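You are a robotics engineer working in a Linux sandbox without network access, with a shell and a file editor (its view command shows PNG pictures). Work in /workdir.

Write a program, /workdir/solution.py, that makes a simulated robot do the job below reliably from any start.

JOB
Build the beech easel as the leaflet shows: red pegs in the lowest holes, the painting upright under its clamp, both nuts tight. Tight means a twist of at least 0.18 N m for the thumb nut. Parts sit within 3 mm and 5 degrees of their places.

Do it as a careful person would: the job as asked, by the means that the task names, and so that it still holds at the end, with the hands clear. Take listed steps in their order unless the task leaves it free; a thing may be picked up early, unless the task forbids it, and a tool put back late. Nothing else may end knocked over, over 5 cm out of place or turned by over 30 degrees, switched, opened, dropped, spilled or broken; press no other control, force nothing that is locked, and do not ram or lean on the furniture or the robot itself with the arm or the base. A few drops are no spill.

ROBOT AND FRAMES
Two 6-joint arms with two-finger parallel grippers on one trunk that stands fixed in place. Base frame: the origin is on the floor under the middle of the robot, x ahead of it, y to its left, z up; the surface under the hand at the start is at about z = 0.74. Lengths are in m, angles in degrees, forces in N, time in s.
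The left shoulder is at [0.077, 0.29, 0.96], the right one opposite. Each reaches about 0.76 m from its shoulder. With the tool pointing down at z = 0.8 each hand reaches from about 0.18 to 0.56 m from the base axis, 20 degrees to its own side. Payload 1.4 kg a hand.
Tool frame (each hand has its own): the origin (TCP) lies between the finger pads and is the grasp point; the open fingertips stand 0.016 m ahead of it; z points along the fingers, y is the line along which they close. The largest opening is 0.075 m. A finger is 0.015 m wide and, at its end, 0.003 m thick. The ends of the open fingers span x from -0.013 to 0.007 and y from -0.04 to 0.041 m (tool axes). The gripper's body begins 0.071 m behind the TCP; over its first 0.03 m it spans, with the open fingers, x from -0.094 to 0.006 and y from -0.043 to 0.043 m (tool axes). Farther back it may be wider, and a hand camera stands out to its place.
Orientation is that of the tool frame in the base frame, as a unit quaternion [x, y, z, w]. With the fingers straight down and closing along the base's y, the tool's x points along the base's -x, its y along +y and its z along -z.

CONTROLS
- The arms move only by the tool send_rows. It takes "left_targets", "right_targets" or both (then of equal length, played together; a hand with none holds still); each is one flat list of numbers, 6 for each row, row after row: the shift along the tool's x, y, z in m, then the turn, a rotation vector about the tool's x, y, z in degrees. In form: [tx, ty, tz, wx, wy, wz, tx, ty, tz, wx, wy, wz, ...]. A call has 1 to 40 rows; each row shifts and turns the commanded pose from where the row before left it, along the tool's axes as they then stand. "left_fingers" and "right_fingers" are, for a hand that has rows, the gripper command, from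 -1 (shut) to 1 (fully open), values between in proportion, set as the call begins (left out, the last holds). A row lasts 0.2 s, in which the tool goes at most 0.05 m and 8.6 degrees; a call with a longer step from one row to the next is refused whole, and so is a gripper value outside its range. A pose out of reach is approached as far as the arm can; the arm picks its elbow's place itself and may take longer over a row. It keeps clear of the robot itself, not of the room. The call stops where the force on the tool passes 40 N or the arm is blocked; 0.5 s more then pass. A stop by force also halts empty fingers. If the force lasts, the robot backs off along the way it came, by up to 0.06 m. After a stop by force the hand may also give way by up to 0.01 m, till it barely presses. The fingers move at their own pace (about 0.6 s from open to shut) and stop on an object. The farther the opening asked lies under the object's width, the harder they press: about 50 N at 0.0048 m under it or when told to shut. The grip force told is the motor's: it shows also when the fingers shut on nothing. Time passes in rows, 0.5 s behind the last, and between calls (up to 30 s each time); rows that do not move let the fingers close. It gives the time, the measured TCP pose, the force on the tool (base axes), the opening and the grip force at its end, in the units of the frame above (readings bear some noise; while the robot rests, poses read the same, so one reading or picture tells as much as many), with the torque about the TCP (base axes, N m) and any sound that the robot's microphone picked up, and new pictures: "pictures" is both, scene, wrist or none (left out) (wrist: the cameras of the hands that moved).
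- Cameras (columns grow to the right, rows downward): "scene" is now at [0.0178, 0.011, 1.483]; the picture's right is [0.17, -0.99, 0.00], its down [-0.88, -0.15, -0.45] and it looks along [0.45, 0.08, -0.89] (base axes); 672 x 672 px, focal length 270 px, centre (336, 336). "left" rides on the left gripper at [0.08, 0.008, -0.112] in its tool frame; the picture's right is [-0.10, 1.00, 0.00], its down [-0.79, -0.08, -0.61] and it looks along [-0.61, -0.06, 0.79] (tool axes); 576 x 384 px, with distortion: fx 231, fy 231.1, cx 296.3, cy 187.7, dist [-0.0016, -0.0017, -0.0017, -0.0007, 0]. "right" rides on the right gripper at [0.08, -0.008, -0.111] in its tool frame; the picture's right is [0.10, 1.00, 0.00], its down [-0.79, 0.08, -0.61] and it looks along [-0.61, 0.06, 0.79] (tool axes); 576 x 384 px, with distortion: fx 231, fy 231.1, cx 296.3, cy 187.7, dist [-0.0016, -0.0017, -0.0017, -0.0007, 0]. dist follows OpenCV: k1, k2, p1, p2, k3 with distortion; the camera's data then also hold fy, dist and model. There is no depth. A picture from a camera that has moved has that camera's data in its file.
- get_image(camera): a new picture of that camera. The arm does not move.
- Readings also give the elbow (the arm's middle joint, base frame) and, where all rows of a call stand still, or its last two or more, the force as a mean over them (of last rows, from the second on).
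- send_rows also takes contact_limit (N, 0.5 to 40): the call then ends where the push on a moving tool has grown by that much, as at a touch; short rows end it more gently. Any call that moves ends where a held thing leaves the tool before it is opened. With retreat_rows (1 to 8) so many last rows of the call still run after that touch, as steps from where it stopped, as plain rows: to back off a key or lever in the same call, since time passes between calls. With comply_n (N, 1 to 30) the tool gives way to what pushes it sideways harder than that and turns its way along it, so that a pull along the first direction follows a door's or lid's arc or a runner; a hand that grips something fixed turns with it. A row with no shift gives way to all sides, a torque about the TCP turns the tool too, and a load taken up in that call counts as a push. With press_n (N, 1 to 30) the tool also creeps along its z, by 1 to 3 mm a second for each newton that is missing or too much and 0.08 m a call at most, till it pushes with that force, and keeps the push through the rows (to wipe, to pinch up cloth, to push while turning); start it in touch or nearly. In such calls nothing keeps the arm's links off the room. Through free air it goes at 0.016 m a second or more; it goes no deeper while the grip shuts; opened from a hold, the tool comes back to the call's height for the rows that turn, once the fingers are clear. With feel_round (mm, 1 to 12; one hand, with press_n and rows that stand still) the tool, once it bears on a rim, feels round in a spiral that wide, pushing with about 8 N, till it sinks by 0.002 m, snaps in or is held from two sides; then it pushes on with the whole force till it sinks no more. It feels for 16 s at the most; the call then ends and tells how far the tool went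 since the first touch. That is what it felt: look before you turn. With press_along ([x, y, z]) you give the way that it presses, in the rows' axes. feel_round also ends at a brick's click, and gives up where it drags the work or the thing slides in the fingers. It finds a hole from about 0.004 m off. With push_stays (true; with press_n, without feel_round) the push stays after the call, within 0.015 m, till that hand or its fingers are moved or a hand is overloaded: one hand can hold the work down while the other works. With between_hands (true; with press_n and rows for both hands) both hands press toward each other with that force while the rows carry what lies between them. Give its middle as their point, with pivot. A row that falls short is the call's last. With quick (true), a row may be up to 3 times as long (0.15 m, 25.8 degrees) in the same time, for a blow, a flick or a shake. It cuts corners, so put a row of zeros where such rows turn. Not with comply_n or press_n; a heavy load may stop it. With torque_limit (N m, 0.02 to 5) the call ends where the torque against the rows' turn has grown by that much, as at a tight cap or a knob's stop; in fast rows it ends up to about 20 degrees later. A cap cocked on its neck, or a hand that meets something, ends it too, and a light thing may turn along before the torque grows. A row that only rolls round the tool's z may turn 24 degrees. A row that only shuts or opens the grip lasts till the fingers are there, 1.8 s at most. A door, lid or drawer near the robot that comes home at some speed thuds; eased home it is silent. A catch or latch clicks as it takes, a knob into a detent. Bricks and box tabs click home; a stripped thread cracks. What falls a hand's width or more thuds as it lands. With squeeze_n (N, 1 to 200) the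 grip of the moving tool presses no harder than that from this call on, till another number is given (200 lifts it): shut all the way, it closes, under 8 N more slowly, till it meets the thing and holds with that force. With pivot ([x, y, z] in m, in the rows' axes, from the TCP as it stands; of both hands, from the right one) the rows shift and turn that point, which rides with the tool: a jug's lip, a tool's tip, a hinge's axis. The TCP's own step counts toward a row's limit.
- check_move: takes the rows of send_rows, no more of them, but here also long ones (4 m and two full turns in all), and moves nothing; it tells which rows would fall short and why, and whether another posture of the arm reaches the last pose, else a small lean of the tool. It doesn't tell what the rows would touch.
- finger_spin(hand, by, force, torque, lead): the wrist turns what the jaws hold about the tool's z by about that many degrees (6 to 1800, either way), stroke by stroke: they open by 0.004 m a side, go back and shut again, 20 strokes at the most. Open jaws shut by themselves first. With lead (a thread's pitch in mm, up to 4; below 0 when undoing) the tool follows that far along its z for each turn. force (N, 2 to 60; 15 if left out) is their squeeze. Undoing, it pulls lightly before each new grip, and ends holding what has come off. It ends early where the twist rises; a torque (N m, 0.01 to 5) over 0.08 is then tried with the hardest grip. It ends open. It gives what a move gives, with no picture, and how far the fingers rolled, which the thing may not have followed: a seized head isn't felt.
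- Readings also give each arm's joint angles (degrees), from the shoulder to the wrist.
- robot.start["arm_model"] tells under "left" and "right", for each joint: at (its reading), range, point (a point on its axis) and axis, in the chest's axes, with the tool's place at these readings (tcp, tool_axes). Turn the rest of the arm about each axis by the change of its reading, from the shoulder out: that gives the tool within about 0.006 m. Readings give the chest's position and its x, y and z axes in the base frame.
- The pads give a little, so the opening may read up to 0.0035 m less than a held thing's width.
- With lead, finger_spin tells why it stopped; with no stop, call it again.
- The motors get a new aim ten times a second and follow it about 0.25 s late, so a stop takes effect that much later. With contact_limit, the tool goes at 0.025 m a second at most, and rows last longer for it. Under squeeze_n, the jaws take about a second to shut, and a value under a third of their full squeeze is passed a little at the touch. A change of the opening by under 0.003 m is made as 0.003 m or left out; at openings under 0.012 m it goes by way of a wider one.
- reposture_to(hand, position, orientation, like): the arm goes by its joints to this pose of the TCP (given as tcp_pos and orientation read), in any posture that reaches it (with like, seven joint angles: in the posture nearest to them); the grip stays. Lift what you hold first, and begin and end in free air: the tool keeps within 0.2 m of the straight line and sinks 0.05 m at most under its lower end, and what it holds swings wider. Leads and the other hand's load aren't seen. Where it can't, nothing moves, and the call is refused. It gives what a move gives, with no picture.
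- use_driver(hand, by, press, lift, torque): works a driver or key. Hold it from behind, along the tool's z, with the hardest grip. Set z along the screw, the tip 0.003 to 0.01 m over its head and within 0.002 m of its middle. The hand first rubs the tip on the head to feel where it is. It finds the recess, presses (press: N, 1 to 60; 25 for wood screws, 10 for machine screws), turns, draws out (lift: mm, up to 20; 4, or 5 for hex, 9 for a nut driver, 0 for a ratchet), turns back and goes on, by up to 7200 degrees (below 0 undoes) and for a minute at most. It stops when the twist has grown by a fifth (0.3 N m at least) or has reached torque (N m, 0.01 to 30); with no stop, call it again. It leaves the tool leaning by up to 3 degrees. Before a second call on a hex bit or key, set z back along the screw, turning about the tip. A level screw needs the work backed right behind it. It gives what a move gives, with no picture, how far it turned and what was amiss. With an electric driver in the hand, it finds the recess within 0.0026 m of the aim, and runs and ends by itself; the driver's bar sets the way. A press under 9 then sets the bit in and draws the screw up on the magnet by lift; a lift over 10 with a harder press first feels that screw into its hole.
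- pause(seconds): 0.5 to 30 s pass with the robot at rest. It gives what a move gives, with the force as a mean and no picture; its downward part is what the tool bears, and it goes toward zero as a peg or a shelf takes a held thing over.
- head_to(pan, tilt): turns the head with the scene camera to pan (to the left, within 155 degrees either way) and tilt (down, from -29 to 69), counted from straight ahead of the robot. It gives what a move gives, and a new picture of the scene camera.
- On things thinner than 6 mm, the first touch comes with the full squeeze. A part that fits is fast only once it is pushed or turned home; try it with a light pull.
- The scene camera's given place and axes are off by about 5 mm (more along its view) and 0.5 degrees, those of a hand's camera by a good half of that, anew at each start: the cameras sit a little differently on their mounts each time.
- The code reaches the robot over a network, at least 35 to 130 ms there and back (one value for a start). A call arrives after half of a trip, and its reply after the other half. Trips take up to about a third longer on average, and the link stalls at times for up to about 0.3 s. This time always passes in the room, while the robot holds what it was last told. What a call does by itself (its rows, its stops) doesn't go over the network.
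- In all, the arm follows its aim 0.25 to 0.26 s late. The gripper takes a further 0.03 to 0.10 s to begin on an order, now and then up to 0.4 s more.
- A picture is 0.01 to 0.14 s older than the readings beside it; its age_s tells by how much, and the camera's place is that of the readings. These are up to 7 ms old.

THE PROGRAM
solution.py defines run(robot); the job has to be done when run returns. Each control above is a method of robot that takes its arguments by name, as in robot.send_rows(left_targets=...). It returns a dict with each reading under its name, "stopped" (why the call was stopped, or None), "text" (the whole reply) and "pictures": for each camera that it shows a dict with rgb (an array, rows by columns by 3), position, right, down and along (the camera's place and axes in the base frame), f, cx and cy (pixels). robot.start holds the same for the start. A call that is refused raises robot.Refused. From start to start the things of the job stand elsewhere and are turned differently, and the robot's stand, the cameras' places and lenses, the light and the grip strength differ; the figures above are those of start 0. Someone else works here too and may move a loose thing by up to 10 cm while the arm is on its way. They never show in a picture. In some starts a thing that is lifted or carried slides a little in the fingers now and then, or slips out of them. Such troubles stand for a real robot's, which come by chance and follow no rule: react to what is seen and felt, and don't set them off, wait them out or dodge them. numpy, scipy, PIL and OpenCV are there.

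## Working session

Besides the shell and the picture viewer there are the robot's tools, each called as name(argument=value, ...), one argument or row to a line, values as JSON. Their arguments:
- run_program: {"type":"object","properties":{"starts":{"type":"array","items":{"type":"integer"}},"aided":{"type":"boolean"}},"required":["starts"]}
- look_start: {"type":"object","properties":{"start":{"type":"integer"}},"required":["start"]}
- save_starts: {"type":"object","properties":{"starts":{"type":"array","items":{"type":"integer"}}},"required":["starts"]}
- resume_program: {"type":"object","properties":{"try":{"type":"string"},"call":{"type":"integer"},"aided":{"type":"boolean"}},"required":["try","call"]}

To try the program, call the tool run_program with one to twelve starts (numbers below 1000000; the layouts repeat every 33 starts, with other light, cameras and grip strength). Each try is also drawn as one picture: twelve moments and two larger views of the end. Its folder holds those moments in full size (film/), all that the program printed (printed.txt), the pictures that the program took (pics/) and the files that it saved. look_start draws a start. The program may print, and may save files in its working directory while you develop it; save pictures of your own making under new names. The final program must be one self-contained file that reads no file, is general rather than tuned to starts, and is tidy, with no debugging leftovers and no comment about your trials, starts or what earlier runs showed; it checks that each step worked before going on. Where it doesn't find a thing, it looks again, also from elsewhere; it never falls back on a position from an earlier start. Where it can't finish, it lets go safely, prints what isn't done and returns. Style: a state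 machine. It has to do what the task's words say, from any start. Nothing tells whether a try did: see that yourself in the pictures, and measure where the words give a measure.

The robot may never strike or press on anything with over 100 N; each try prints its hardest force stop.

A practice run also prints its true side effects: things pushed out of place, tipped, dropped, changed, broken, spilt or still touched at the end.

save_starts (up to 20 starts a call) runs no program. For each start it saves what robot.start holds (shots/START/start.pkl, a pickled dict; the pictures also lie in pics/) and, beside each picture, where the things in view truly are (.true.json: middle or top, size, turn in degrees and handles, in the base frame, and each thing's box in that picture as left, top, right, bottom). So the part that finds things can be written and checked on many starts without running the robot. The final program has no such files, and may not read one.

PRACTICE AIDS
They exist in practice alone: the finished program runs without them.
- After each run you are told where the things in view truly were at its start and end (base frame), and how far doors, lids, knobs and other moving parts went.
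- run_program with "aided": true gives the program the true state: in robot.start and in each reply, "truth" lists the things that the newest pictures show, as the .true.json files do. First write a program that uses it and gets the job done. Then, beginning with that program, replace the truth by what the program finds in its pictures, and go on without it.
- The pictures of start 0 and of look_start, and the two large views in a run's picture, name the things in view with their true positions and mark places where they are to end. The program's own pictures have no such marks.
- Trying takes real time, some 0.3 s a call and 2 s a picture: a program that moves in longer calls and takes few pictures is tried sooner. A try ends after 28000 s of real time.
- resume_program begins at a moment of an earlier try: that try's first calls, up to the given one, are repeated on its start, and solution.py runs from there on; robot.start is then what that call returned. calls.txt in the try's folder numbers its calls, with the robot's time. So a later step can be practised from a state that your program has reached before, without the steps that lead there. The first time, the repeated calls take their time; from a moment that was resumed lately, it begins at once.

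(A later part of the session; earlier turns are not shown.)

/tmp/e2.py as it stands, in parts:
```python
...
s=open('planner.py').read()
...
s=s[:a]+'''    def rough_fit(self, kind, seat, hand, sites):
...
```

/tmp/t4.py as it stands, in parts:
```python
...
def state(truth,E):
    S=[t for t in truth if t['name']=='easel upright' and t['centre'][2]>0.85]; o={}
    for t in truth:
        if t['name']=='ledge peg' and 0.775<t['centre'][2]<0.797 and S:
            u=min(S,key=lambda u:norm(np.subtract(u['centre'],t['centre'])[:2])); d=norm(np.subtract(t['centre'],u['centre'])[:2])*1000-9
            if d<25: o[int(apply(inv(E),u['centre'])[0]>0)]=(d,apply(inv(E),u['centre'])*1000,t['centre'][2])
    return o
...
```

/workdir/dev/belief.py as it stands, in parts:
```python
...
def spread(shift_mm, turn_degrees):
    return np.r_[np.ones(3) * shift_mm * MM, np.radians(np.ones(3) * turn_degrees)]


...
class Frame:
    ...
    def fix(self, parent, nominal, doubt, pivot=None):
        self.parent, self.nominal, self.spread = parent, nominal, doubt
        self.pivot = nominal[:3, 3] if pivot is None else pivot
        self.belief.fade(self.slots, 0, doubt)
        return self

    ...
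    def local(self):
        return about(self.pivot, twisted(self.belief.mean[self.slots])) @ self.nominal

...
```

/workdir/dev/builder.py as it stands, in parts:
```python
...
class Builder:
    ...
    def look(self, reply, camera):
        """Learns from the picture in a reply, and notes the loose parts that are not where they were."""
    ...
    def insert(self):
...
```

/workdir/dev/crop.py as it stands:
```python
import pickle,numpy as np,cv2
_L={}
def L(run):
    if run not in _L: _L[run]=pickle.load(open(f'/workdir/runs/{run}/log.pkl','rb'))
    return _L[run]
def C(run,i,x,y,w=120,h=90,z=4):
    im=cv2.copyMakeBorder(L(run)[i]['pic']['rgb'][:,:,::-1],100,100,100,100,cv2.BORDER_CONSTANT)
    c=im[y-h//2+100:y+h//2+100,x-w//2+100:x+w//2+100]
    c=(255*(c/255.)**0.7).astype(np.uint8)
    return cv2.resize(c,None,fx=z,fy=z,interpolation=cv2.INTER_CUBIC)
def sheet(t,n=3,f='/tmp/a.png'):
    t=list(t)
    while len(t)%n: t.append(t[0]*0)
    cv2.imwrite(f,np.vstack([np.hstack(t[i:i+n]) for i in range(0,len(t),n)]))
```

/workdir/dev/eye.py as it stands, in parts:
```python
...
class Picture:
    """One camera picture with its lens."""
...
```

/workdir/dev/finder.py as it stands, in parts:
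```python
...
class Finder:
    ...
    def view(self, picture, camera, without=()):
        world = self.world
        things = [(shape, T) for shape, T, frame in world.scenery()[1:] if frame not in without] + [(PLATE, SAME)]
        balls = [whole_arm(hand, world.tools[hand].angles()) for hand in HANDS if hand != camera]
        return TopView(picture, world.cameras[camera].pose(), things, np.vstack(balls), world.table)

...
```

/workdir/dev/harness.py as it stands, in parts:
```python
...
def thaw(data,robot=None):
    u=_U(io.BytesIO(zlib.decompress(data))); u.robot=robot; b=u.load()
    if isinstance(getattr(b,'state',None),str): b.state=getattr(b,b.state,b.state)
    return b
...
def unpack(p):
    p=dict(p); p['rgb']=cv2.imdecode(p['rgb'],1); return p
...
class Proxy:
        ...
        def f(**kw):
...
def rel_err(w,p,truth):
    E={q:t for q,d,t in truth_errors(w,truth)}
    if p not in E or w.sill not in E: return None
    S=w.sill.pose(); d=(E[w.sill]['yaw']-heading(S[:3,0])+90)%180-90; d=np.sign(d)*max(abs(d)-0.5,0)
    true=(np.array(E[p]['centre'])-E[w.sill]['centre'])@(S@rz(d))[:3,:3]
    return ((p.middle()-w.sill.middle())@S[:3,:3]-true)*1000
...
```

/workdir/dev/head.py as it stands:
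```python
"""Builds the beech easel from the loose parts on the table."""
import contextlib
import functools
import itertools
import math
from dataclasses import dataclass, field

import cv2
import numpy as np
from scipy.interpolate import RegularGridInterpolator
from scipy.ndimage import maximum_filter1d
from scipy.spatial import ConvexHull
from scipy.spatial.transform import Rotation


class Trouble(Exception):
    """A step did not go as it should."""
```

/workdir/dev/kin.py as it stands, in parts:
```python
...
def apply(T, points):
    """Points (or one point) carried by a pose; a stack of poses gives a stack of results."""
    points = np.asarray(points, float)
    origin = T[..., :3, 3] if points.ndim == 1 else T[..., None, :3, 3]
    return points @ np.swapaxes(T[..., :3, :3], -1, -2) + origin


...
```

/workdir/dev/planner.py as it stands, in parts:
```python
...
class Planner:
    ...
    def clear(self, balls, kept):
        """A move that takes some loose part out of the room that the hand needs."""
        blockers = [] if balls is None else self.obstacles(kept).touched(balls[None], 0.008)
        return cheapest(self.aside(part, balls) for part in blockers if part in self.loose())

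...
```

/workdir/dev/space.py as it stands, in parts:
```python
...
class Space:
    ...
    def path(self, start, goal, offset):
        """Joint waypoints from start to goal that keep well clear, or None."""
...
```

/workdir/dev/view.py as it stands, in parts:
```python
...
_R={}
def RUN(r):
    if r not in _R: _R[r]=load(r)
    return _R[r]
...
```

```bash
cd /workdir/dev; cat > /tmp/t5.py <<'E'
import sys; sys.path.insert(0,'/workdir/dev')
from view import *
import view
for r in sys.argv[1:]:
    r='046_start'+r; L=RUN(r)['looks']; out=[]; c=0
    for k,(n,cam,st,pic,truth) in enumerate(L[:-1]):
        if not truth or n<480 or c>6: continue
        B=thaw(st); m=B.move; s=B.state if isinstance(B.state,str) else B.state.__name__
        w=B.world; p=[q for q in w.parts if q.kind.name=='clamp'][0]
        if p.seat is None or cam=='scene': continue
        P=Picture(unpack(pic)); T=p.kind.seats[0]
        p.fix(w.sill,T,p.kind.play+spread((0,0,2.5),0),apply(T,p.kind.mouth))
        sup=w.look(P,cam)
        if p not in sup: continue
        c+=1
        d=(apply(p.local(),p.kind.shape.middle)-apply(T,p.kind.shape.middle))*1000; e=rel_err(w,p,truth)
        out.append('%s%s z%.1f(%s)s%.1f sd%.1f'%(s[:3],cam[0],d[2],'%.1f'%(d[2]-e[2]) if e is not None else '?',sup[p],1000*math.sqrt(w.belief.covariance[p.slots[2],p.slots[2]])))
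    print(r[4:],' | '.join(out)); view._R.clear()
E
(python3 /tmp/t5.py 6 9 1 7 2 > /tmp/o0 & python3 /tmp/t5.py 19 10 11 22 16 > /tmp/o1; wait); cat /tmp/o0 /tmp/o1; awk '/#65[0-9] .*clamp/,/^#662/' ../runs/046_start6/out.txt | tail -22 | cut -c1-150; awk '/^#56[0-9] .*paint/,/^#579/' ../runs/046_start9/out.txt | tail -22 | cut -c1-150
```

```text
start6 relr z0.1(0.6)s0.9 sd0.3 | chel z1.2(0.7)s0.7 sd0.3 | offr z-1.8(0.7)s1.0 sd0.7 | lool z1.5(0.7)s0.6 sd0.4 | alir z-0.6(0.7)s1.0 sd0.7 | alil z1.1(0.7)s0.6 sd0.4 | insr z0.5(0.7)s1.0 sd0.7
start9 relr z0.3(0.5)s0.9 sd0.3 | chel z0.6(0.5)s0.7 sd0.4 | offr z1.2(0.5)s0.9 sd1.0 | lool z1.6(0.5)s0.6 sd0.4 | alir z1.9(0.5)s0.9 sd0.9 | alil z1.0(0.5)s0.6 sd0.3 | insr z1.9(0.5)s0.9 sd0.8
start1 relr z0.2(-0.2)s0.8 sd0.4 | chel z0.7(-0.2)s0.7 sd0.3 | offr z0.8(-0.2)s0.9 sd0.9 | lool z1.4(-0.2)s0.7 sd0.4 | alir z2.0(-0.2)s0.9 sd0.9 | alil z0.9(-0.2)s0.6 sd0.3 | insr z1.9(-0.2)s0.9 sd0.9
start7 relr z-1.2(-0.3)s0.8 sd0.4 | chel z0.0(-0.3)s0.7 sd0.3 | offr z-0.0(-0.4)s0.5 sd1.6 | lool z0.7(-0.4)s0.7 sd0.4 | alir z1.1(-0.4)s0.7 sd1.4 | alil z0.3(-0.4)s0.7 sd0.4 | insr z-0.1(-0.3)s0.8 sd1.3
start2 relr z-1.4(-0.6)s0.8 sd0.3 | chel z-0.1(-0.6)s0.7 sd0.3 | offr z-1.3(-0.6)s0.8 sd0.8 | lool z-0.4(-0.6)s0.7 sd0.4 | alir z-0.4(-0.6)s0.8 sd0.8 | alil z-0.1(-0.6)s0.7 sd0.3 | insr z-0.9(-0.6)s0.7 sd0.8
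start19 relr z-1.0(-0.5)s0.9 sd0.3 | chel z-0.4(-0.5)s0.6 sd0.3 | offr z0.6(-0.5)s0.9 sd1.0 | lool z0.6(-0.5)s0.6 sd0.4 | alir z0.3(-0.5)s0.9 sd0.8 | alil z0.3(-0.5)s0.6 sd0.3 | insr z-0.6(-0.5)s0.9 sd0.8
start10 relr z0.4(0.5)s0.8 sd0.6 | chel z1.3(0.4)s0.6 sd0.3 | offr z1.6(0.3)s0.8 sd1.0 | lool z1.8(0.3)s0.6 sd0.3 | alir z1.9(0.3)s0.8 sd0.9 | alil z2.0(0.3)s0.6 sd0.3 | insr z1.1(-0.7)s0.7 sd0.9
start11 relr z-0.7(-0.7)s0.9 sd0.3 | chel z-0.4(-0.8)s0.7 sd0.3 | offr z0.3(-0.7)s0.8 sd0.9 | lool z0.3(-0.7)s0.7 sd0.3 | alir z0.7(-0.7)s0.8 sd0.9 | alil z0.4(-0.7)s0.7 sd0.3 | insr z-0.0(-0.7)s0.9 sd0.7
start22 relr z-0.9(-0.6)s0.8 sd0.4 | chel z0.1(-0.6)s0.7 sd0.3 | offr z0.7(-0.6)s0.9 sd1.0 | lool z0.4(-0.6)s0.7 sd0.3 | alir z0.5(-0.6)s0.7 sd0.9 | alil z0.1(-0.6)s0.7 sd0.3 | insr z0.9(0.4)s0.8 sd0.7
start16 relr z0.3(0.7)s0.8 sd0.4 | chel z1.0(0.6)s0.8 sd0.3 | offr z1.3(0.7)s0.7 sd1.0 | lool z2.4(0.6)s0.8 sd0.4 | alir z1.5(0.7)s0.8 sd1.0 | alil z1.5(0.6)s0.8 sd0.4 | insr z0.5(-0.3)s0.8 sd0.8
#651 1666s slide clamp right seat 0
   #652 r0 -0 -0 31.8 / 0 0 0  at -0.6 -0.6 31.3 / -0.5 0.3 -0  F -0 1 -1
  look#653 clam:0.80 err [-0.7 -0.9  0.7] sill [4. 3. 0.]
  eye2#654 clam:0.66 err [-0.3 -1.2  0.9] sill [4. 3. 0.]
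   #654 r0 SEEN h=18.9  at -0.1 0.2 18.9 / -0.1 0.1 -0.2  F -1 0 -0
#654 1670s slide clamp right seat 0
#654 1670s seat clamp right seat 0
  look#655 clam:0.78 err [-0.1  1.1  0. ] sill [1. 1. 0.]
  eye2#656 clam:0.62 err [-0.9  0.9  0.5] sill [3. 2. 0.]
   #656 r0 SEEN h=-1.4  at -0.7 -0.3 -1.5 / -1.1 -0.2 0  F 1 2 2
#656 1674s release clamp right seat 0
  look#659 clam:0.87 err [-0.6  1.4 -0.3] sill [2. 2. 0.]
#659 1681s check clamp right seat 0
  eye2#660 clam:0.61 err [-0.4  1.3 -0.3] sill [2. 2. 0.]
#660 1681s choose 
#662 1695s approach head rail right seat 0
#564 1439s slide painting right seat 0
#564 1439s seat painting right seat 0
  look#565 pain:0.64 err [-1.6 -1.4  0.6] sill [ 1. -1. -0.]
  eye2#566 pain:0.39 err [-1.3 -1.8  0.8] sill [ 1. -0. -1.]
   #566 r0 SEEN h=0.2  at -1.2 -0.3 0.2 / 0.8 -0 -0.1  F 1 1 1
#566 1443s release painting right seat 0
  look#569 ledg:0.33 pain:0.81 err [-6.6  0.5 -1.7] sill [ 1. -1. -1.]
#569 1449s check painting right seat 0
  eye2#570 pain:0.43 err [-0.9 -0.3  0.8] sill [ 1. -1. -1.]
#570 1449s retake painting right seat 0
  settle 4.4 1.4 1.7 1.1 [ 0.2  0.5 -0.  -0.9 -0.3  0.2]
  settle 3.5 1.6 1.1 [ 0.6  0.2  0.4  0.6 -0.6 -0.2]
  look#578 pain:0.74 err [-1.9 -1.8  0.9] sill [ 1. -1. -1.]
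  eye2#579 pain:0.37 err [-1.2 -1.3  0.7] sill [ 1. -1. -1.]
#579 1466s withdraw painting right seat 0
```

```bash
cd /workdir/dev; sed -n 1,125p planner.py; grep -n "def poke(" -A14 planner.py; grep -n "^def hand_room" -A22 grasps.py; grep -n "^def reach_cost" -A14 grasps.py; grep -n "^def body_cost" -A8 grasps.py
```

```text
# ---------------------------------------------------------------- what to move next, and how

@dataclass
class Move:
    """One part taken by one hand and put in a seat (target in the easel's frame) or on the table.

    The closing fingers turn the part by `swing`. A part that is out of reach is raked nearer instead;
    one that lies on the wrong side is let go tilted, so that it tips over.
    """
    cost: float
    part: Part
    hand: str
    grasp: Grasps
    slack: tuple
    swing: np.ndarray
    target: np.ndarray
    seat: int = None
    raked: bool = False
    tipped: bool = False
    origin: np.ndarray = None
    watched: bool = False
    misses: int = 0
    retakes: int = 0
    turned: float = 0.0
    loaded: int = 0
    tight: bool = False
    tried: list = field(default_factory=list)
    shunned: list = field(default_factory=list)


def cheapest(moves):
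    return min(filter(None, moves), key=lambda move: move.cost, default=None)


def parked(hand):
    side = SIDE[hand]
    return ik(hand, at(SHOULDER[hand] * [1, 1, 0]) @ rz(70 * side) @ shift(0.24, 0, 1.0) @ DOWN)


def lookouts(hand):
    """Joint angles from which a hand's camera sees a good piece of the table."""
    poses = [at(SHOULDER[hand] * [1, 1, 0]) @ rz(azimuth * SIDE[hand]) @ shift(radius, 0, 0.92) @ ry(pitch) @ DOWN
             for radius, pitch in ((0.27, 8), (0.42, -5)) for azimuth in (-45, -15, 15, 40)]
    return ik(hand, np.array(poses + [poses[2] @ rz(90 * SIDE[hand])]))


def risk(cost):
    """One step that is very hard weighs more than several that are somewhat hard."""
    return cost + 0.05 * np.square(cost)


def best_few(cost, count, within=3.0):
    """Some of the cheap options, the cheapest first."""
    order = np.argsort(cost)[:(cost < cost.min(initial=1e6) + within).sum()]
    return order[np.unique((np.linspace(0, 1, count) ** 2 * (len(order) - 1)).astype(int))] if len(order) else order


class Planner:
    FOOTPRINT = np.array([[[-100, 100], [-14, 14], [0, 60]], [[-85, 85], [-123, 30], [0, 60]],
                          [[-26, 26], [-169, -123], [0, 60]]]) * MM
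    SLACKS = np.array([0.028, 0.016, 0.009])
    ELBOW_ROOM = 0.03
    LIFT = 0.035
    DETOUR, DEAD_END = 1.5, 30.0

    def __init__(self, world):
        self.world, self.site, self.failed = world, None, []

    def easel(self):
        return self.site if self.world.sill.seat is None else self.world.sill.pose()

    def offset(self, hand):
        return self.world.tools[hand].offset()

    def loose(self, kind=None):
        return [part for part in self.world.parts if part.loose() and kind in (None, part.kind)]

    def open_seats(self, kind):
        taken = [part.seat for part in self.world.parts if part.kind is kind]
        return [seat for seat in range(len(kind.seats)) if seat not in taken]

    def obstacles(self, without=()):
        obstacles = Obstacles()
        obstacles.boxes += self.world.furniture.boxes
        for part in self.world.parts:
            if part.found and part not in without and not isinstance(part.parent, Tool):
                obstacles.add_part(part.kind, part.pose(), part)
        return obstacles

    def obstacles_then(self, kind, without=()):
        """The obstacles as they will be when it is the turn of a kind of part."""
        earlier = ORDER[:ORDER.index(kind)]
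        obstacles = self.obstacles([part for part in self.loose() if part.kind in earlier] + list(without))
        for other in earlier:
            for seat in self.open_seats(other):
                obstacles.add_part(other, self.easel() @ other.seats[seat])
        return obstacles

    def room(self, hand, poses, width, obstacles, slacks=SLACKS):
        """The cost of the room that arm and hand have along some ways (n, k, 4, 4), and the best opening."""
        q, other = ik(hand, poses), whole_arm(OTHER[hand], parked(OTHER[hand]))
        cost = np.full((len(slacks), len(poses)), np.inf)
        for k, w in itertools.product(range(len(slacks)), np.unique(width)):
            which = (width == w) & (cost.min(0) > 0.3 * k)
            if which.any():
                space = Space(hand, min(w + slacks[k], FULL_OPENING), obstacles, other=other)
                room = space.clearance(q[which].reshape(-1, 6), 2.0).reshape(which.sum(), -1).min(1)
                cost[k, which] = room_cost(room) + 0.3 * k
        return cost.min(0), slacks[cost.argmin(0)]

    def ways(self, T, grasps):
        """The tool's poses on the way to a part on the table, at it, and lifted."""
        grip = T @ grasps.poses
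        return np.stack([grip @ shift(z=-grasps.overlap - 0.012), grip, shift(z=self.LIFT) @ grip], -3)

    def swings(self, part, grasps):
        """The turns (in its frame) that a part may make as it is gripped, with their costs: none first, then some."""
        kind, T = part.kind, part.pose()
        if kind.round and abs(T[2, 2]) > 0.5:
            yield kind.spins[:, None] @ np.tile(SAME, (len(grasps.cost), 1, 1)), 0.0
            return
        others, balls = self.obstacles([part]), part_balls(kind, 0.02)
        for angles in ([0], [-10, 10], [-20, 20], [-35, 35])[:4 if kind.name == 'peg' else 3]:
            poses = about((T @ grasps.poses)[:, :3, 3], rz(np.array(angles))[:, None]) @ T
486:    def poke(self, peg):
487-        """A move that pushes a peg in its seat home with the shut fingers, or None."""
488-        seat, moves = peg.kind.seats[peg.seat], []
489-        for hand in HANDS:
490-            poses, cost = self.pokes(peg.seat, hand, self.obstacles([peg]))
491-            grasp = Grasps(inv(seat) @ poses[cost.argmin()], 0.0, 0.008, 0.0)
492-            moves += [Move(cost.min(), peg, hand, grasp, (0, 0), SAME, seat, peg.seat)] * int(cost.min() < np.inf)
493-        return cheapest(moves)
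494-
495-    def rake(self, part):
496-        """A move that lays the shut fingers over a lying part and draws it nearer, or None."""
497-        T, shape, moves = part.pose(), part.kind.shape, []
498-        flat = at(part.middle() * [1, 1, 0]) @ rz(heading(T[:3, int(abs(T[2, 0]) > 0.7)]))
499-        others, balls = self.obstacles([part]), part_balls(part.kind, 0.02)
500-        pitch, roll = [a.ravel() for a in np.meshgrid((20, 30, 38, 45, 50), (0, -60, 60, -90, 90))]
49:def hand_room(hand, poses, width, obstacles, table_z=TABLE_Z, slack=(0.014, 0.009)):
50-    """The room that the opened hand has at some poses, and by how much it is best opened there."""
51-    room = np.zeros((len(slack), len(poses)))
52-    for w, (k, extra) in itertools.product(np.unique(width), enumerate(slack)):
53-        balls = hand_balls(hand, min(w + extra, FULL_OPENING))
54-        for some in np.array_split(np.nonzero(width == w)[0], len(poses) // 200 + 1):
55-            if len(some):
56-                placed = carried(poses[some], balls)
57-                room[k, some] = np.minimum(obstacles.clearance(placed), over_table(placed, table_z) * 2)
58-    return room.max(0), np.array(slack)[room.argmax(0)]
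59-
60-
61-def room_cost(room):
62-    return np.where(room > 0.0028, np.square(np.maximum(0.007 - room, 0) / 0.003), np.inf)
63-
64-
65-def reach_cost(hand, poses, offset):
66-    """Poses (..., n, 4, 4) that an arm is to pass through: what it costs that they are near its limits."""
67-    q = ik(hand, poses)
68-    margin = joint_margin(q - offset).min(-1)
69-    smooth = np.nan_to_num(np.abs(np.diff(q, axis=-2)).max((-1, -2), initial=0), nan=99) < 50
70-    stretch = np.square(np.maximum(62 - q[..., 2].min(-1), 0) / 18)
71-    return np.where((margin > 3) & smooth, np.square(np.maximum(12 - margin, 0) / 7) + stretch, np.inf)
65:def reach_cost(hand, poses, offset):
66-    """Poses (..., n, 4, 4) that an arm is to pass through: what it costs that they are near its limits."""
67-    q = ik(hand, poses)
68-    margin = joint_margin(q - offset).min(-1)
69-    smooth = np.nan_to_num(np.abs(np.diff(q, axis=-2)).max((-1, -2), initial=0), nan=99) < 50
70-    stretch = np.square(np.maximum(62 - q[..., 2].min(-1), 0) / 18)
71-    return np.where((margin > 3) & smooth, np.square(np.maximum(12 - margin, 0) / 7) + stretch, np.inf)
72-
73-
74-def span_cost(hand, poses):
75-    """The cost of fitting a part far from the shoulder, where the arm moves more coarsely."""
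76-    return np.square(np.maximum(norm(poses[..., :2, 3] - SHOULDER[hand][:2]) - 0.3, 0) / 0.12)
77-
78-
79-def body_cost(hand, poses):
79:def body_cost(hand, poses):
80-    """The cost of working close to the robot's own body."""
81-    return np.square(np.maximum(0.035 - ROBOT.clearance(carried(poses, HULL_BALLS[hand])), 0) / 0.01)
82-
83-
84-def seats_before(kind, seat):
85-    """The parts that may be on the easel when this one goes on, with their seats."""
86-    return [(other, T) for other in ORDER[:ORDER.index(kind) + 1] for k, T in enumerate(other.seats)
87-            if other is not kind or k != seat]
```

```bash
cd /workdir/dev; grep -n "^class Space" -A78 space.py; cat fake.py; cat /tmp/t10.py; cat mk.py; sed -n 120,176p harness.py | cut -c1-200
```

```text
114:class Space:
115-    """How much room one arm has, with a given grip and load, among obstacles and beside the other arm."""
116-
117-    def __init__(self, hand, opening, obstacles, load=None, other=None):
118-        self.hand, self.obstacles, self.other = hand, obstacles, other
119-        self.balls = hand_balls(hand, opening)
120-        if load is not None:
121-            self.balls = np.vstack([self.balls, load])
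122-
123-    def bodies(self, q):
124-        frames = link_frames(self.hand, q)
125-        return carried(frames[-1], self.balls), arm_balls(frames)
126-
127-    def clearance(self, q, table_weight=1.0):
128-        if len(q) > 200:
129-            return np.concatenate([self.clearance(q[i:i + 200], table_weight) for i in range(0, len(q), 200)])
130-        hand, arm = self.bodies(q)
131-        room = [over_table(hand) * table_weight] + [o.clearance(balls) for o in (self.obstacles, ROBOT) for balls in (hand, arm)]
132-        coarse = np.concatenate([hand[:, ::4], hand[:, 2 * len(FINGER_BALLS):][:, :len(PALM_BALLS[self.hand])], arm], 1)
133-        room.append(self.apart(coarse[:, :-arm.shape[1]], np.array([[*SHOULDER[self.hand], 0.09]])))
134-        if self.other is not None:
135-            room.append(self.apart(coarse, self.other) - 0.015)
136-        return np.min(room, 0)
137-
138-    @staticmethod
139-    def apart(balls, others):
140-        square = (np.square(balls[..., :3]).sum(-1)[..., None] + np.square(others[:, :3]).sum(-1)
141-                  - 2 * balls[..., :3] @ others[:, :3].T)
142-        return (np.sqrt(np.maximum(square, 0)) - balls[..., 3:] - others[:, 3]).min((1, 2))
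143-
144-    def path(self, start, goal, offset):
145-        """Joint waypoints from start to goal that keep well clear, or None."""
146-        ends = np.array([start, goal])
147-        room_at_ends = np.minimum(self.clearance(ends), 0.03) - 0.002
148-        weight = np.array([1.3, 1.3, 1.0, 0.7, 0.6, 0.4])
149-        low, high = np.maximum(ends.min(0) - 45, LIMITS[:, 0] + offset + [0, 0, 8, 3, 14, 3]), \
150-            np.minimum(ends.max(0) + 45, LIMITS[:, 1] + offset - [0, 0, 3, 3, 14, 3])
151-        random = np.random.default_rng(0)
152-
153-        def free_share(a, b, wanted):
154-            share = np.linspace(0, 1, int(norm((b - a) * weight) / 2.0) + 2)[1:]
155-            q = a + (b - a) * share[:, None]
156-            needed = (room_at_ends + 0.0012 * np.maximum(norm((q[:, None] - ends) * weight) - 3, 0)).min(1)
157-            blocked = np.nonzero(self.clearance(q) < np.minimum(needed, wanted))[0]
158-            return 1.0 if not len(blocked) else 0.0 if blocked[0] < 2 else share[blocked[0] - 2]
159-
160-        def extend(tree, target, wanted):
161-            nearest = min(tree, key=lambda way: norm((way[-1] - target) * weight))
162-            share = free_share(nearest[-1], target, wanted)
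163-            if share > 0:
164-                tree.append(nearest + [nearest[-1] + (target - nearest[-1]) * share])
165-            return share
166-
167-        def shorten(way, wanted):
168-            for _ in range(30 if len(way) > 2 else 0):
169-                i, j = sorted(random.integers(0, len(way) - 1, 2))
170-                a, b = [way[k] + (way[k + 1] - way[k]) * random.uniform() for k in (i, j)]
171-                if i < j and free_share(a, b, wanted) == 1:
172-                    way = way[:i + 1] + [a, b] + way[j + 1:]
173-            kept = [0]
174-            while kept[-1] < len(way) - 1:
175-                kept.append(next((j for j in range(len(way) - 1, kept[-1] + 1, -1)
176-                                  if free_share(way[kept[-1]], way[j], wanted) == 1), kept[-1] + 1))
177-            return [way[k] for k in kept]
178-
179-        for wanted, tries in ((0.028, 150), (0.014, 400)):
180-            trees = [[start]], [[goal]]
181-            if free_share(start, goal, wanted) == 1:
182-                return [start, goal]
183-            for n in range(tries):
184-                one, two = trees[n % 2], trees[1 - n % 2]
185-                target = random.uniform(low, high)
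186-                if n % 4 < 2:
187-                    target = np.clip(one[random.integers(len(one))][-1] + random.normal(0, 12, 6), low, high)
188-                if extend(one, target, wanted) > 0 and extend(two, one[-1][-1], wanted) == 1:
189-                    return shorten(trees[0][-1] + trees[1][-1][-2::-1], wanted)
190-        return None
191-
"""A kinematic stand-in for the robot: only for catching Python errors in new states."""
from view import *
class Fake:
    class Refused(Exception): pass
    def __init__(s,b,r):
        s.b=b; s.n=0; L=RUN(r); s.pic={l[1]:unpack(l[3]) for l in L['looks'][:40]}; s.last=dict([l[3] for l in L['log'] if 'left_wrist_force' in l[3]][-1]); s.last['truth']=None
        for p in s.pic.values(): p['rgb']=p['rgb']*0+128
        s.q={h:b.world.tools[h].readings.copy() for h in HANDS}; s.open=dict(b.world.opening)
    def __getattr__(s,name):
        def f(**kw):
            s.n+=1; r=dict(s.last,stopped=None,text='',pictures=s.pic)
            for h in HANDS:
                if h+'_targets' in kw: s.q[h]=s.b.arms.aim[h]-Arms.SAG
                if h+'_fingers' in kw:
                    m=s.b.move; s.open[h]=max((kw[h+'_fingers']+1)*0.0375,m.grasp.width if m and m.hand==h else 0)
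                T=fk(h,s.q[h]); r[h+'_tcp_pos']=T[:3,3]; r[h+'_orientation']=Rotation.from_matrix(T[:3,:3]).as_quat(); r[h+'_joint angles']=np.insert(s.q[h],2,0); r[h+'_opening']=s.open[h]
            return r
        return f
def drive(b,r,steps):
    b.arms.robot=Fake(b,r); b.__class__=Dev; globals()['KEEP']=False
    import view; Dev.look.__globals__['KEEP']=False
    b.finder.check=lambda *a,**k:None
    for _ in range(steps):
        print('#%d'%b.arms.robot.n,b.state.__name__); b.step()
        if b.state is None: break
import sys; sys.path.insert(0,'/workdir/dev')
from fake import *
r='044_start0'; M=RUN(r)['marks']
k=[k for k in M if k[1]=='check' and thaw(M[k]).move.part.kind.name=='cup'][-1]
b=thaw(M[k]); b.pokes_left={}; w=b.world
for h in HANDS: w.tools[h].readings=b.arms.aim[h]=parked(h)
w.sill.fix(None,shift(0.45,-0.17,TABLE_Z)@rz(-40),on_table(1,1)); b.move.retakes=1; b.move.watched=False
drive(b,r,10)
k=[k for k in M if k[1]=='seat' and thaw(M[k]).move.part.kind.name=='dipper rail'][-1]
b=thaw(M[k]); b.pokes_left={}; print(gap(b.planner.site,b.world.sill.pose()))
drive(b,r,4); print(gap(b.planner.site,b.world.sill.pose()))
b.state=b.recover; drive(b,r,1)
"""mk.py EXP [run call state]: builds solution.py from the modules, the harness and an experiment file."""
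import sys,pickle,base64
MODS='head kin shapes parts eye belief space world finder grasps routes planner arms builder'.split()
import os
src=''.join(open(f'/workdir/dev/{m}.py').read() for m in MODS if os.path.exists(f'/workdir/dev/{m}.py'))
if sys.argv[1]!='final':
    src+=open('/workdir/dev/dbg.py').read()+open('/workdir/dev/harness.py').read()+open(f'/workdir/dev/{sys.argv[1]}.py').read()
    if len(sys.argv)>2:
        from view import RUN; marks=RUN(sys.argv[2])['marks']
        keys=[k for k in marks if k[0]==int(sys.argv[3]) and (len(sys.argv)<5 or k[1]==sys.argv[4])]
        print(keys[0]); src+='\nRESUME=(%d,%r)\n'%(keys[0][0],base64.b64encode(marks[keys[0]]))
open('/workdir/solution.py','w').write(src)
            if norm(d)<40: out.append('%s %s%s'%(k.name[:4],','.join('%.0f'%v for v in d).replace('-0','0'),' t%d'%t['tilt'] if 1<t.get('tilt',0)<40 else ''))
        print('VERDICT',' | '.join(out))
    def note(self,easel,corner,step):
        m=self.move; R=self.arms.robot; t=np.degrees(Rotation.from_matrix((inv(easel)@m.part.pose()@inv(m.target))[:3,:3]).as_rotvec())
        f=lambda v:' '.join('%.1f'%x for x in v).replace('.0','')
        print('   #%d r%d'%(R.n,m.tried[-1]),(f(step.offset)+' / '+f(step.tilt)) if step else 'SEEN h=%.1f'%self.height(),' at',f(self.offset(easel,corner)),'/',f(t),' F',' '.join('%.0f'%x for x in ea
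_settle=Arms.settle
def settle(self,hand,pose,tolerance,point=None,*a,**k):
    t=self.world.tools[hand]; p=pose[:3,3] if point is None else point; out=[]; f=self.follow
    def err(): return (tolerance@twist(SAME,inv(at(p))@pose@inv(t.pose())@at(p)))
    out.append(err()); n=self.robot.n
    def g(*a,**kk): r=f(*a,**kk); out.append(err()); return r
    self.follow=g
    try: r=_settle(self,hand,pose,tolerance,point,*a,**k)
    finally: del self.follow
    if point is None: print('  settle',' '.join('%.1f'%norm(e) for e in out),out[-1].round(1))
    return r
Arms.settle=settle
_wipe=Arms.wipe
def wipe(self,hand,way,point,press,along,arrived):
    t=self.world.tools[hand]; P=inv(t.pose())@at(point); out=[]
    def note():
        d=((t.pose()@P)[:3,3]-point)*1000; F=np.array(self.robot.last[hand+'_wrist_force']); out.append('%.1f,%.1f(%.0f,%.0f)'%(d@along,d[2],-F@along,F[2]))
    def arr(): note(); return arrived()
    _wipe(self,hand,way,point,press,along,arr); note(); print('      wipe',' '.join(out))
Arms.wipe=wipe
OUT=[]; KEEP=True
def keep(kind,key,value): pickle.dump((kind,key,value),OUT[0])
def load(r):
    d=f'/workdir/runs/{r}/'
    if os.path.exists(d+'log.pkl'): return pickle.load(open(d+'log.pkl','rb'))
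    out=dict(marks={},looks=[],log=[]); f=open(d+'log.stream','rb')
    while f.peek(1):
        kind,key,value=pickle.load(f)
        if key is None: out[kind].append(value)
        else: out[kind][key]=value
    return out
_wl=World.look
def wlook(self,picture,camera):
    s=_wl(self,picture,camera); LAST[:]=[s]; return s
World.look=wlook; LAST=[{}]
_find=Finder.find
def find(self,picture,camera):
    lost=self.lost(); r=_find(self,picture,camera)
    print('  find',camera,' '.join('%s%s'%(p.kind.name[:4],':%.2f%s'%(p.quality,'' if len(lost)>6 else '@%s up%s'%(p.middle()[:2],np.array(upward_axis(p.pose()),int))) if p.found else ':LOST') for p i
    return r
Finder.find=find
RESUME=None
def launch(robot,cls):
    if RESUME:
        n,data=RESUME; b=thaw(base64.b64decode(data),Proxy(robot,n)); b.__class__=cls; b.state=getattr(b,b.state.__name__)
        b.troubles=0; b.__dict__.setdefault('route',[])
        if not hasattr(b,'finder'):
            b.finder=Finder(b.world); b.world.table=np.minimum(np.minimum(MAP[...,0]-0.245,0.7-MAP[...,0]),0.56-np.abs(MAP[...,1]))
        for k,v in getattr(cls,'NEW',{}).items(): b.__dict__.setdefault(k,v)
    else: b=cls(Proxy(robot))
    b.run()
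```

```bash
cd /workdir/dev; mkdir -p bak046; cp head.py kin.py shapes.py parts.py eye.py belief.py space.py world.py finder.py grasps.py routes.py planner.py arms.py builder.py harness.py bak046/; cat ed.py; sed -n 120,141p grasps.py | head -8; grep -n "pokes_of\|def rough_poke" -A1 planner.py; grep -c "^#" ../runs/046_start{1,6,9,22}/out.txt; cat e1.py e12.py; grep -n "def hand_balls" -B22 -A8 space.py | cut -c1-170
```

```text
def sub(f,*pairs):
    s=open(f).read()
    for a,b in zip(pairs[::2],pairs[1::2]):
        assert s.count(a)==1,(f,s.count(a),a)
        s=s.replace(a,b)
    open(f,'w').write(s)
    poses = np.stack([way[-1], way[len(way) // 2], seated] + last, 1)
    return Fittings(grasp[keep], spin[keep], poses[keep], cost[keep], slack[keep])


@functools.cache
def pokes_of(seat, hand):
    """Ways (easel's frame) that bring the shut fingertips under the ledge to the head of a peg, and their costs."""
    peg, obstacles = KINDS['peg'], Obstacles()
172:        ways, cost = pokes_of(seat, hand)
173-        cost = cost + reach_cost(hand, self.easel() @ ways, self.offset(hand))
--
221:    def rough_poke(self, seat, hand, sites):
222:        ways, cost = pokes_of(seat, hand)
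223-        return self.tabled(hand, sites, ways[:, 1], lambda easel: reach_cost(hand, easel @ ways, self.offset(hand)) + cost)
../runs/046_start1/out.txt:408
../runs/046_start6/out.txt:380
../runs/046_start9/out.txt:412
../runs/046_start22/out.txt:448
class E(Dev):
    TROUBLES=6; MAXTIME=6600; MAXCALLS=2400
def run(robot): launch(robot,E)
class E(Dev):
    TROUBLES=5; MAXTIME=5400; MAXCALLS=25
def run(robot): launch(robot,E)
15-    for z in np.r_[16, 11, 6, 0:-67:-7.3]:
16-        back, outside = [np.interp(-z, -FINGER_Z, side) for side in (FINGER_BACK, FINGER_OUTSIDE)]
17-        radius = float(np.clip(-z / 15, 0, 2))
18-        balls += [(x, y, z, radius) for x in steps(back, FINGER_FRONT, 9) for y in (0, outside)]
19-        balls += [(x, outside / 2, z, radius) for x in (back, FINGER_FRONT) if outside > 10]
20-    return np.array(balls) * MM
21-
22-
23-def palm_balls(hand, stride):
24-    balls = [(x, y, -74, 13) for x in steps(-83, -5, stride) for y in steps(-32, 32, stride)]
25-    balls += [(-80, 0, -94, 20), (86, 8 * SIDE[hand], -119, 20)] + [(-44, 0, z, 33) for z in (-100, -122, -144, -166)]
26-    return np.array(balls + [(x, 8 * SIDE[hand], -125, 8) for x in steps(-15, 70, 0.75 * stride)]) * MM
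27-
28-
29-FINGER_BALLS = finger_balls()
30-PALM_BALLS = {hand: palm_balls(hand, 12) for hand in HANDS}
31-HULL_BALLS = {hand: palm_balls(hand, 120) for hand in HANDS}
32-LINK_BALLS = {0: np.array([(0, 0, z, 0.042) for z in steps(0.1, 0.22, 0.04)] + [(0, 0, 0.264, 0.06)]),
33-              1: np.array([(-0.06, 0, z, 0.04) for z in steps(0.02, 0.245, 0.035)]),
34-              2: np.array([(-0.06, 0, 0.074, 0.042), (-0.05, 0, 0.03, 0.036)])}
35-
36-
37:def hand_balls(hand, opening):
38-    finger = FINGER_BALLS + [0, opening / 2, 0, 0]
39-    return np.vstack([finger, finger * [1, -1, 1, 1], PALM_BALLS[hand]])
40-
41-
42-def part_balls(kind, stride=0.009):
43-    """Points along the edges of a part's bulk."""
44-    points = []
45-    for box in kind.bulk:
```

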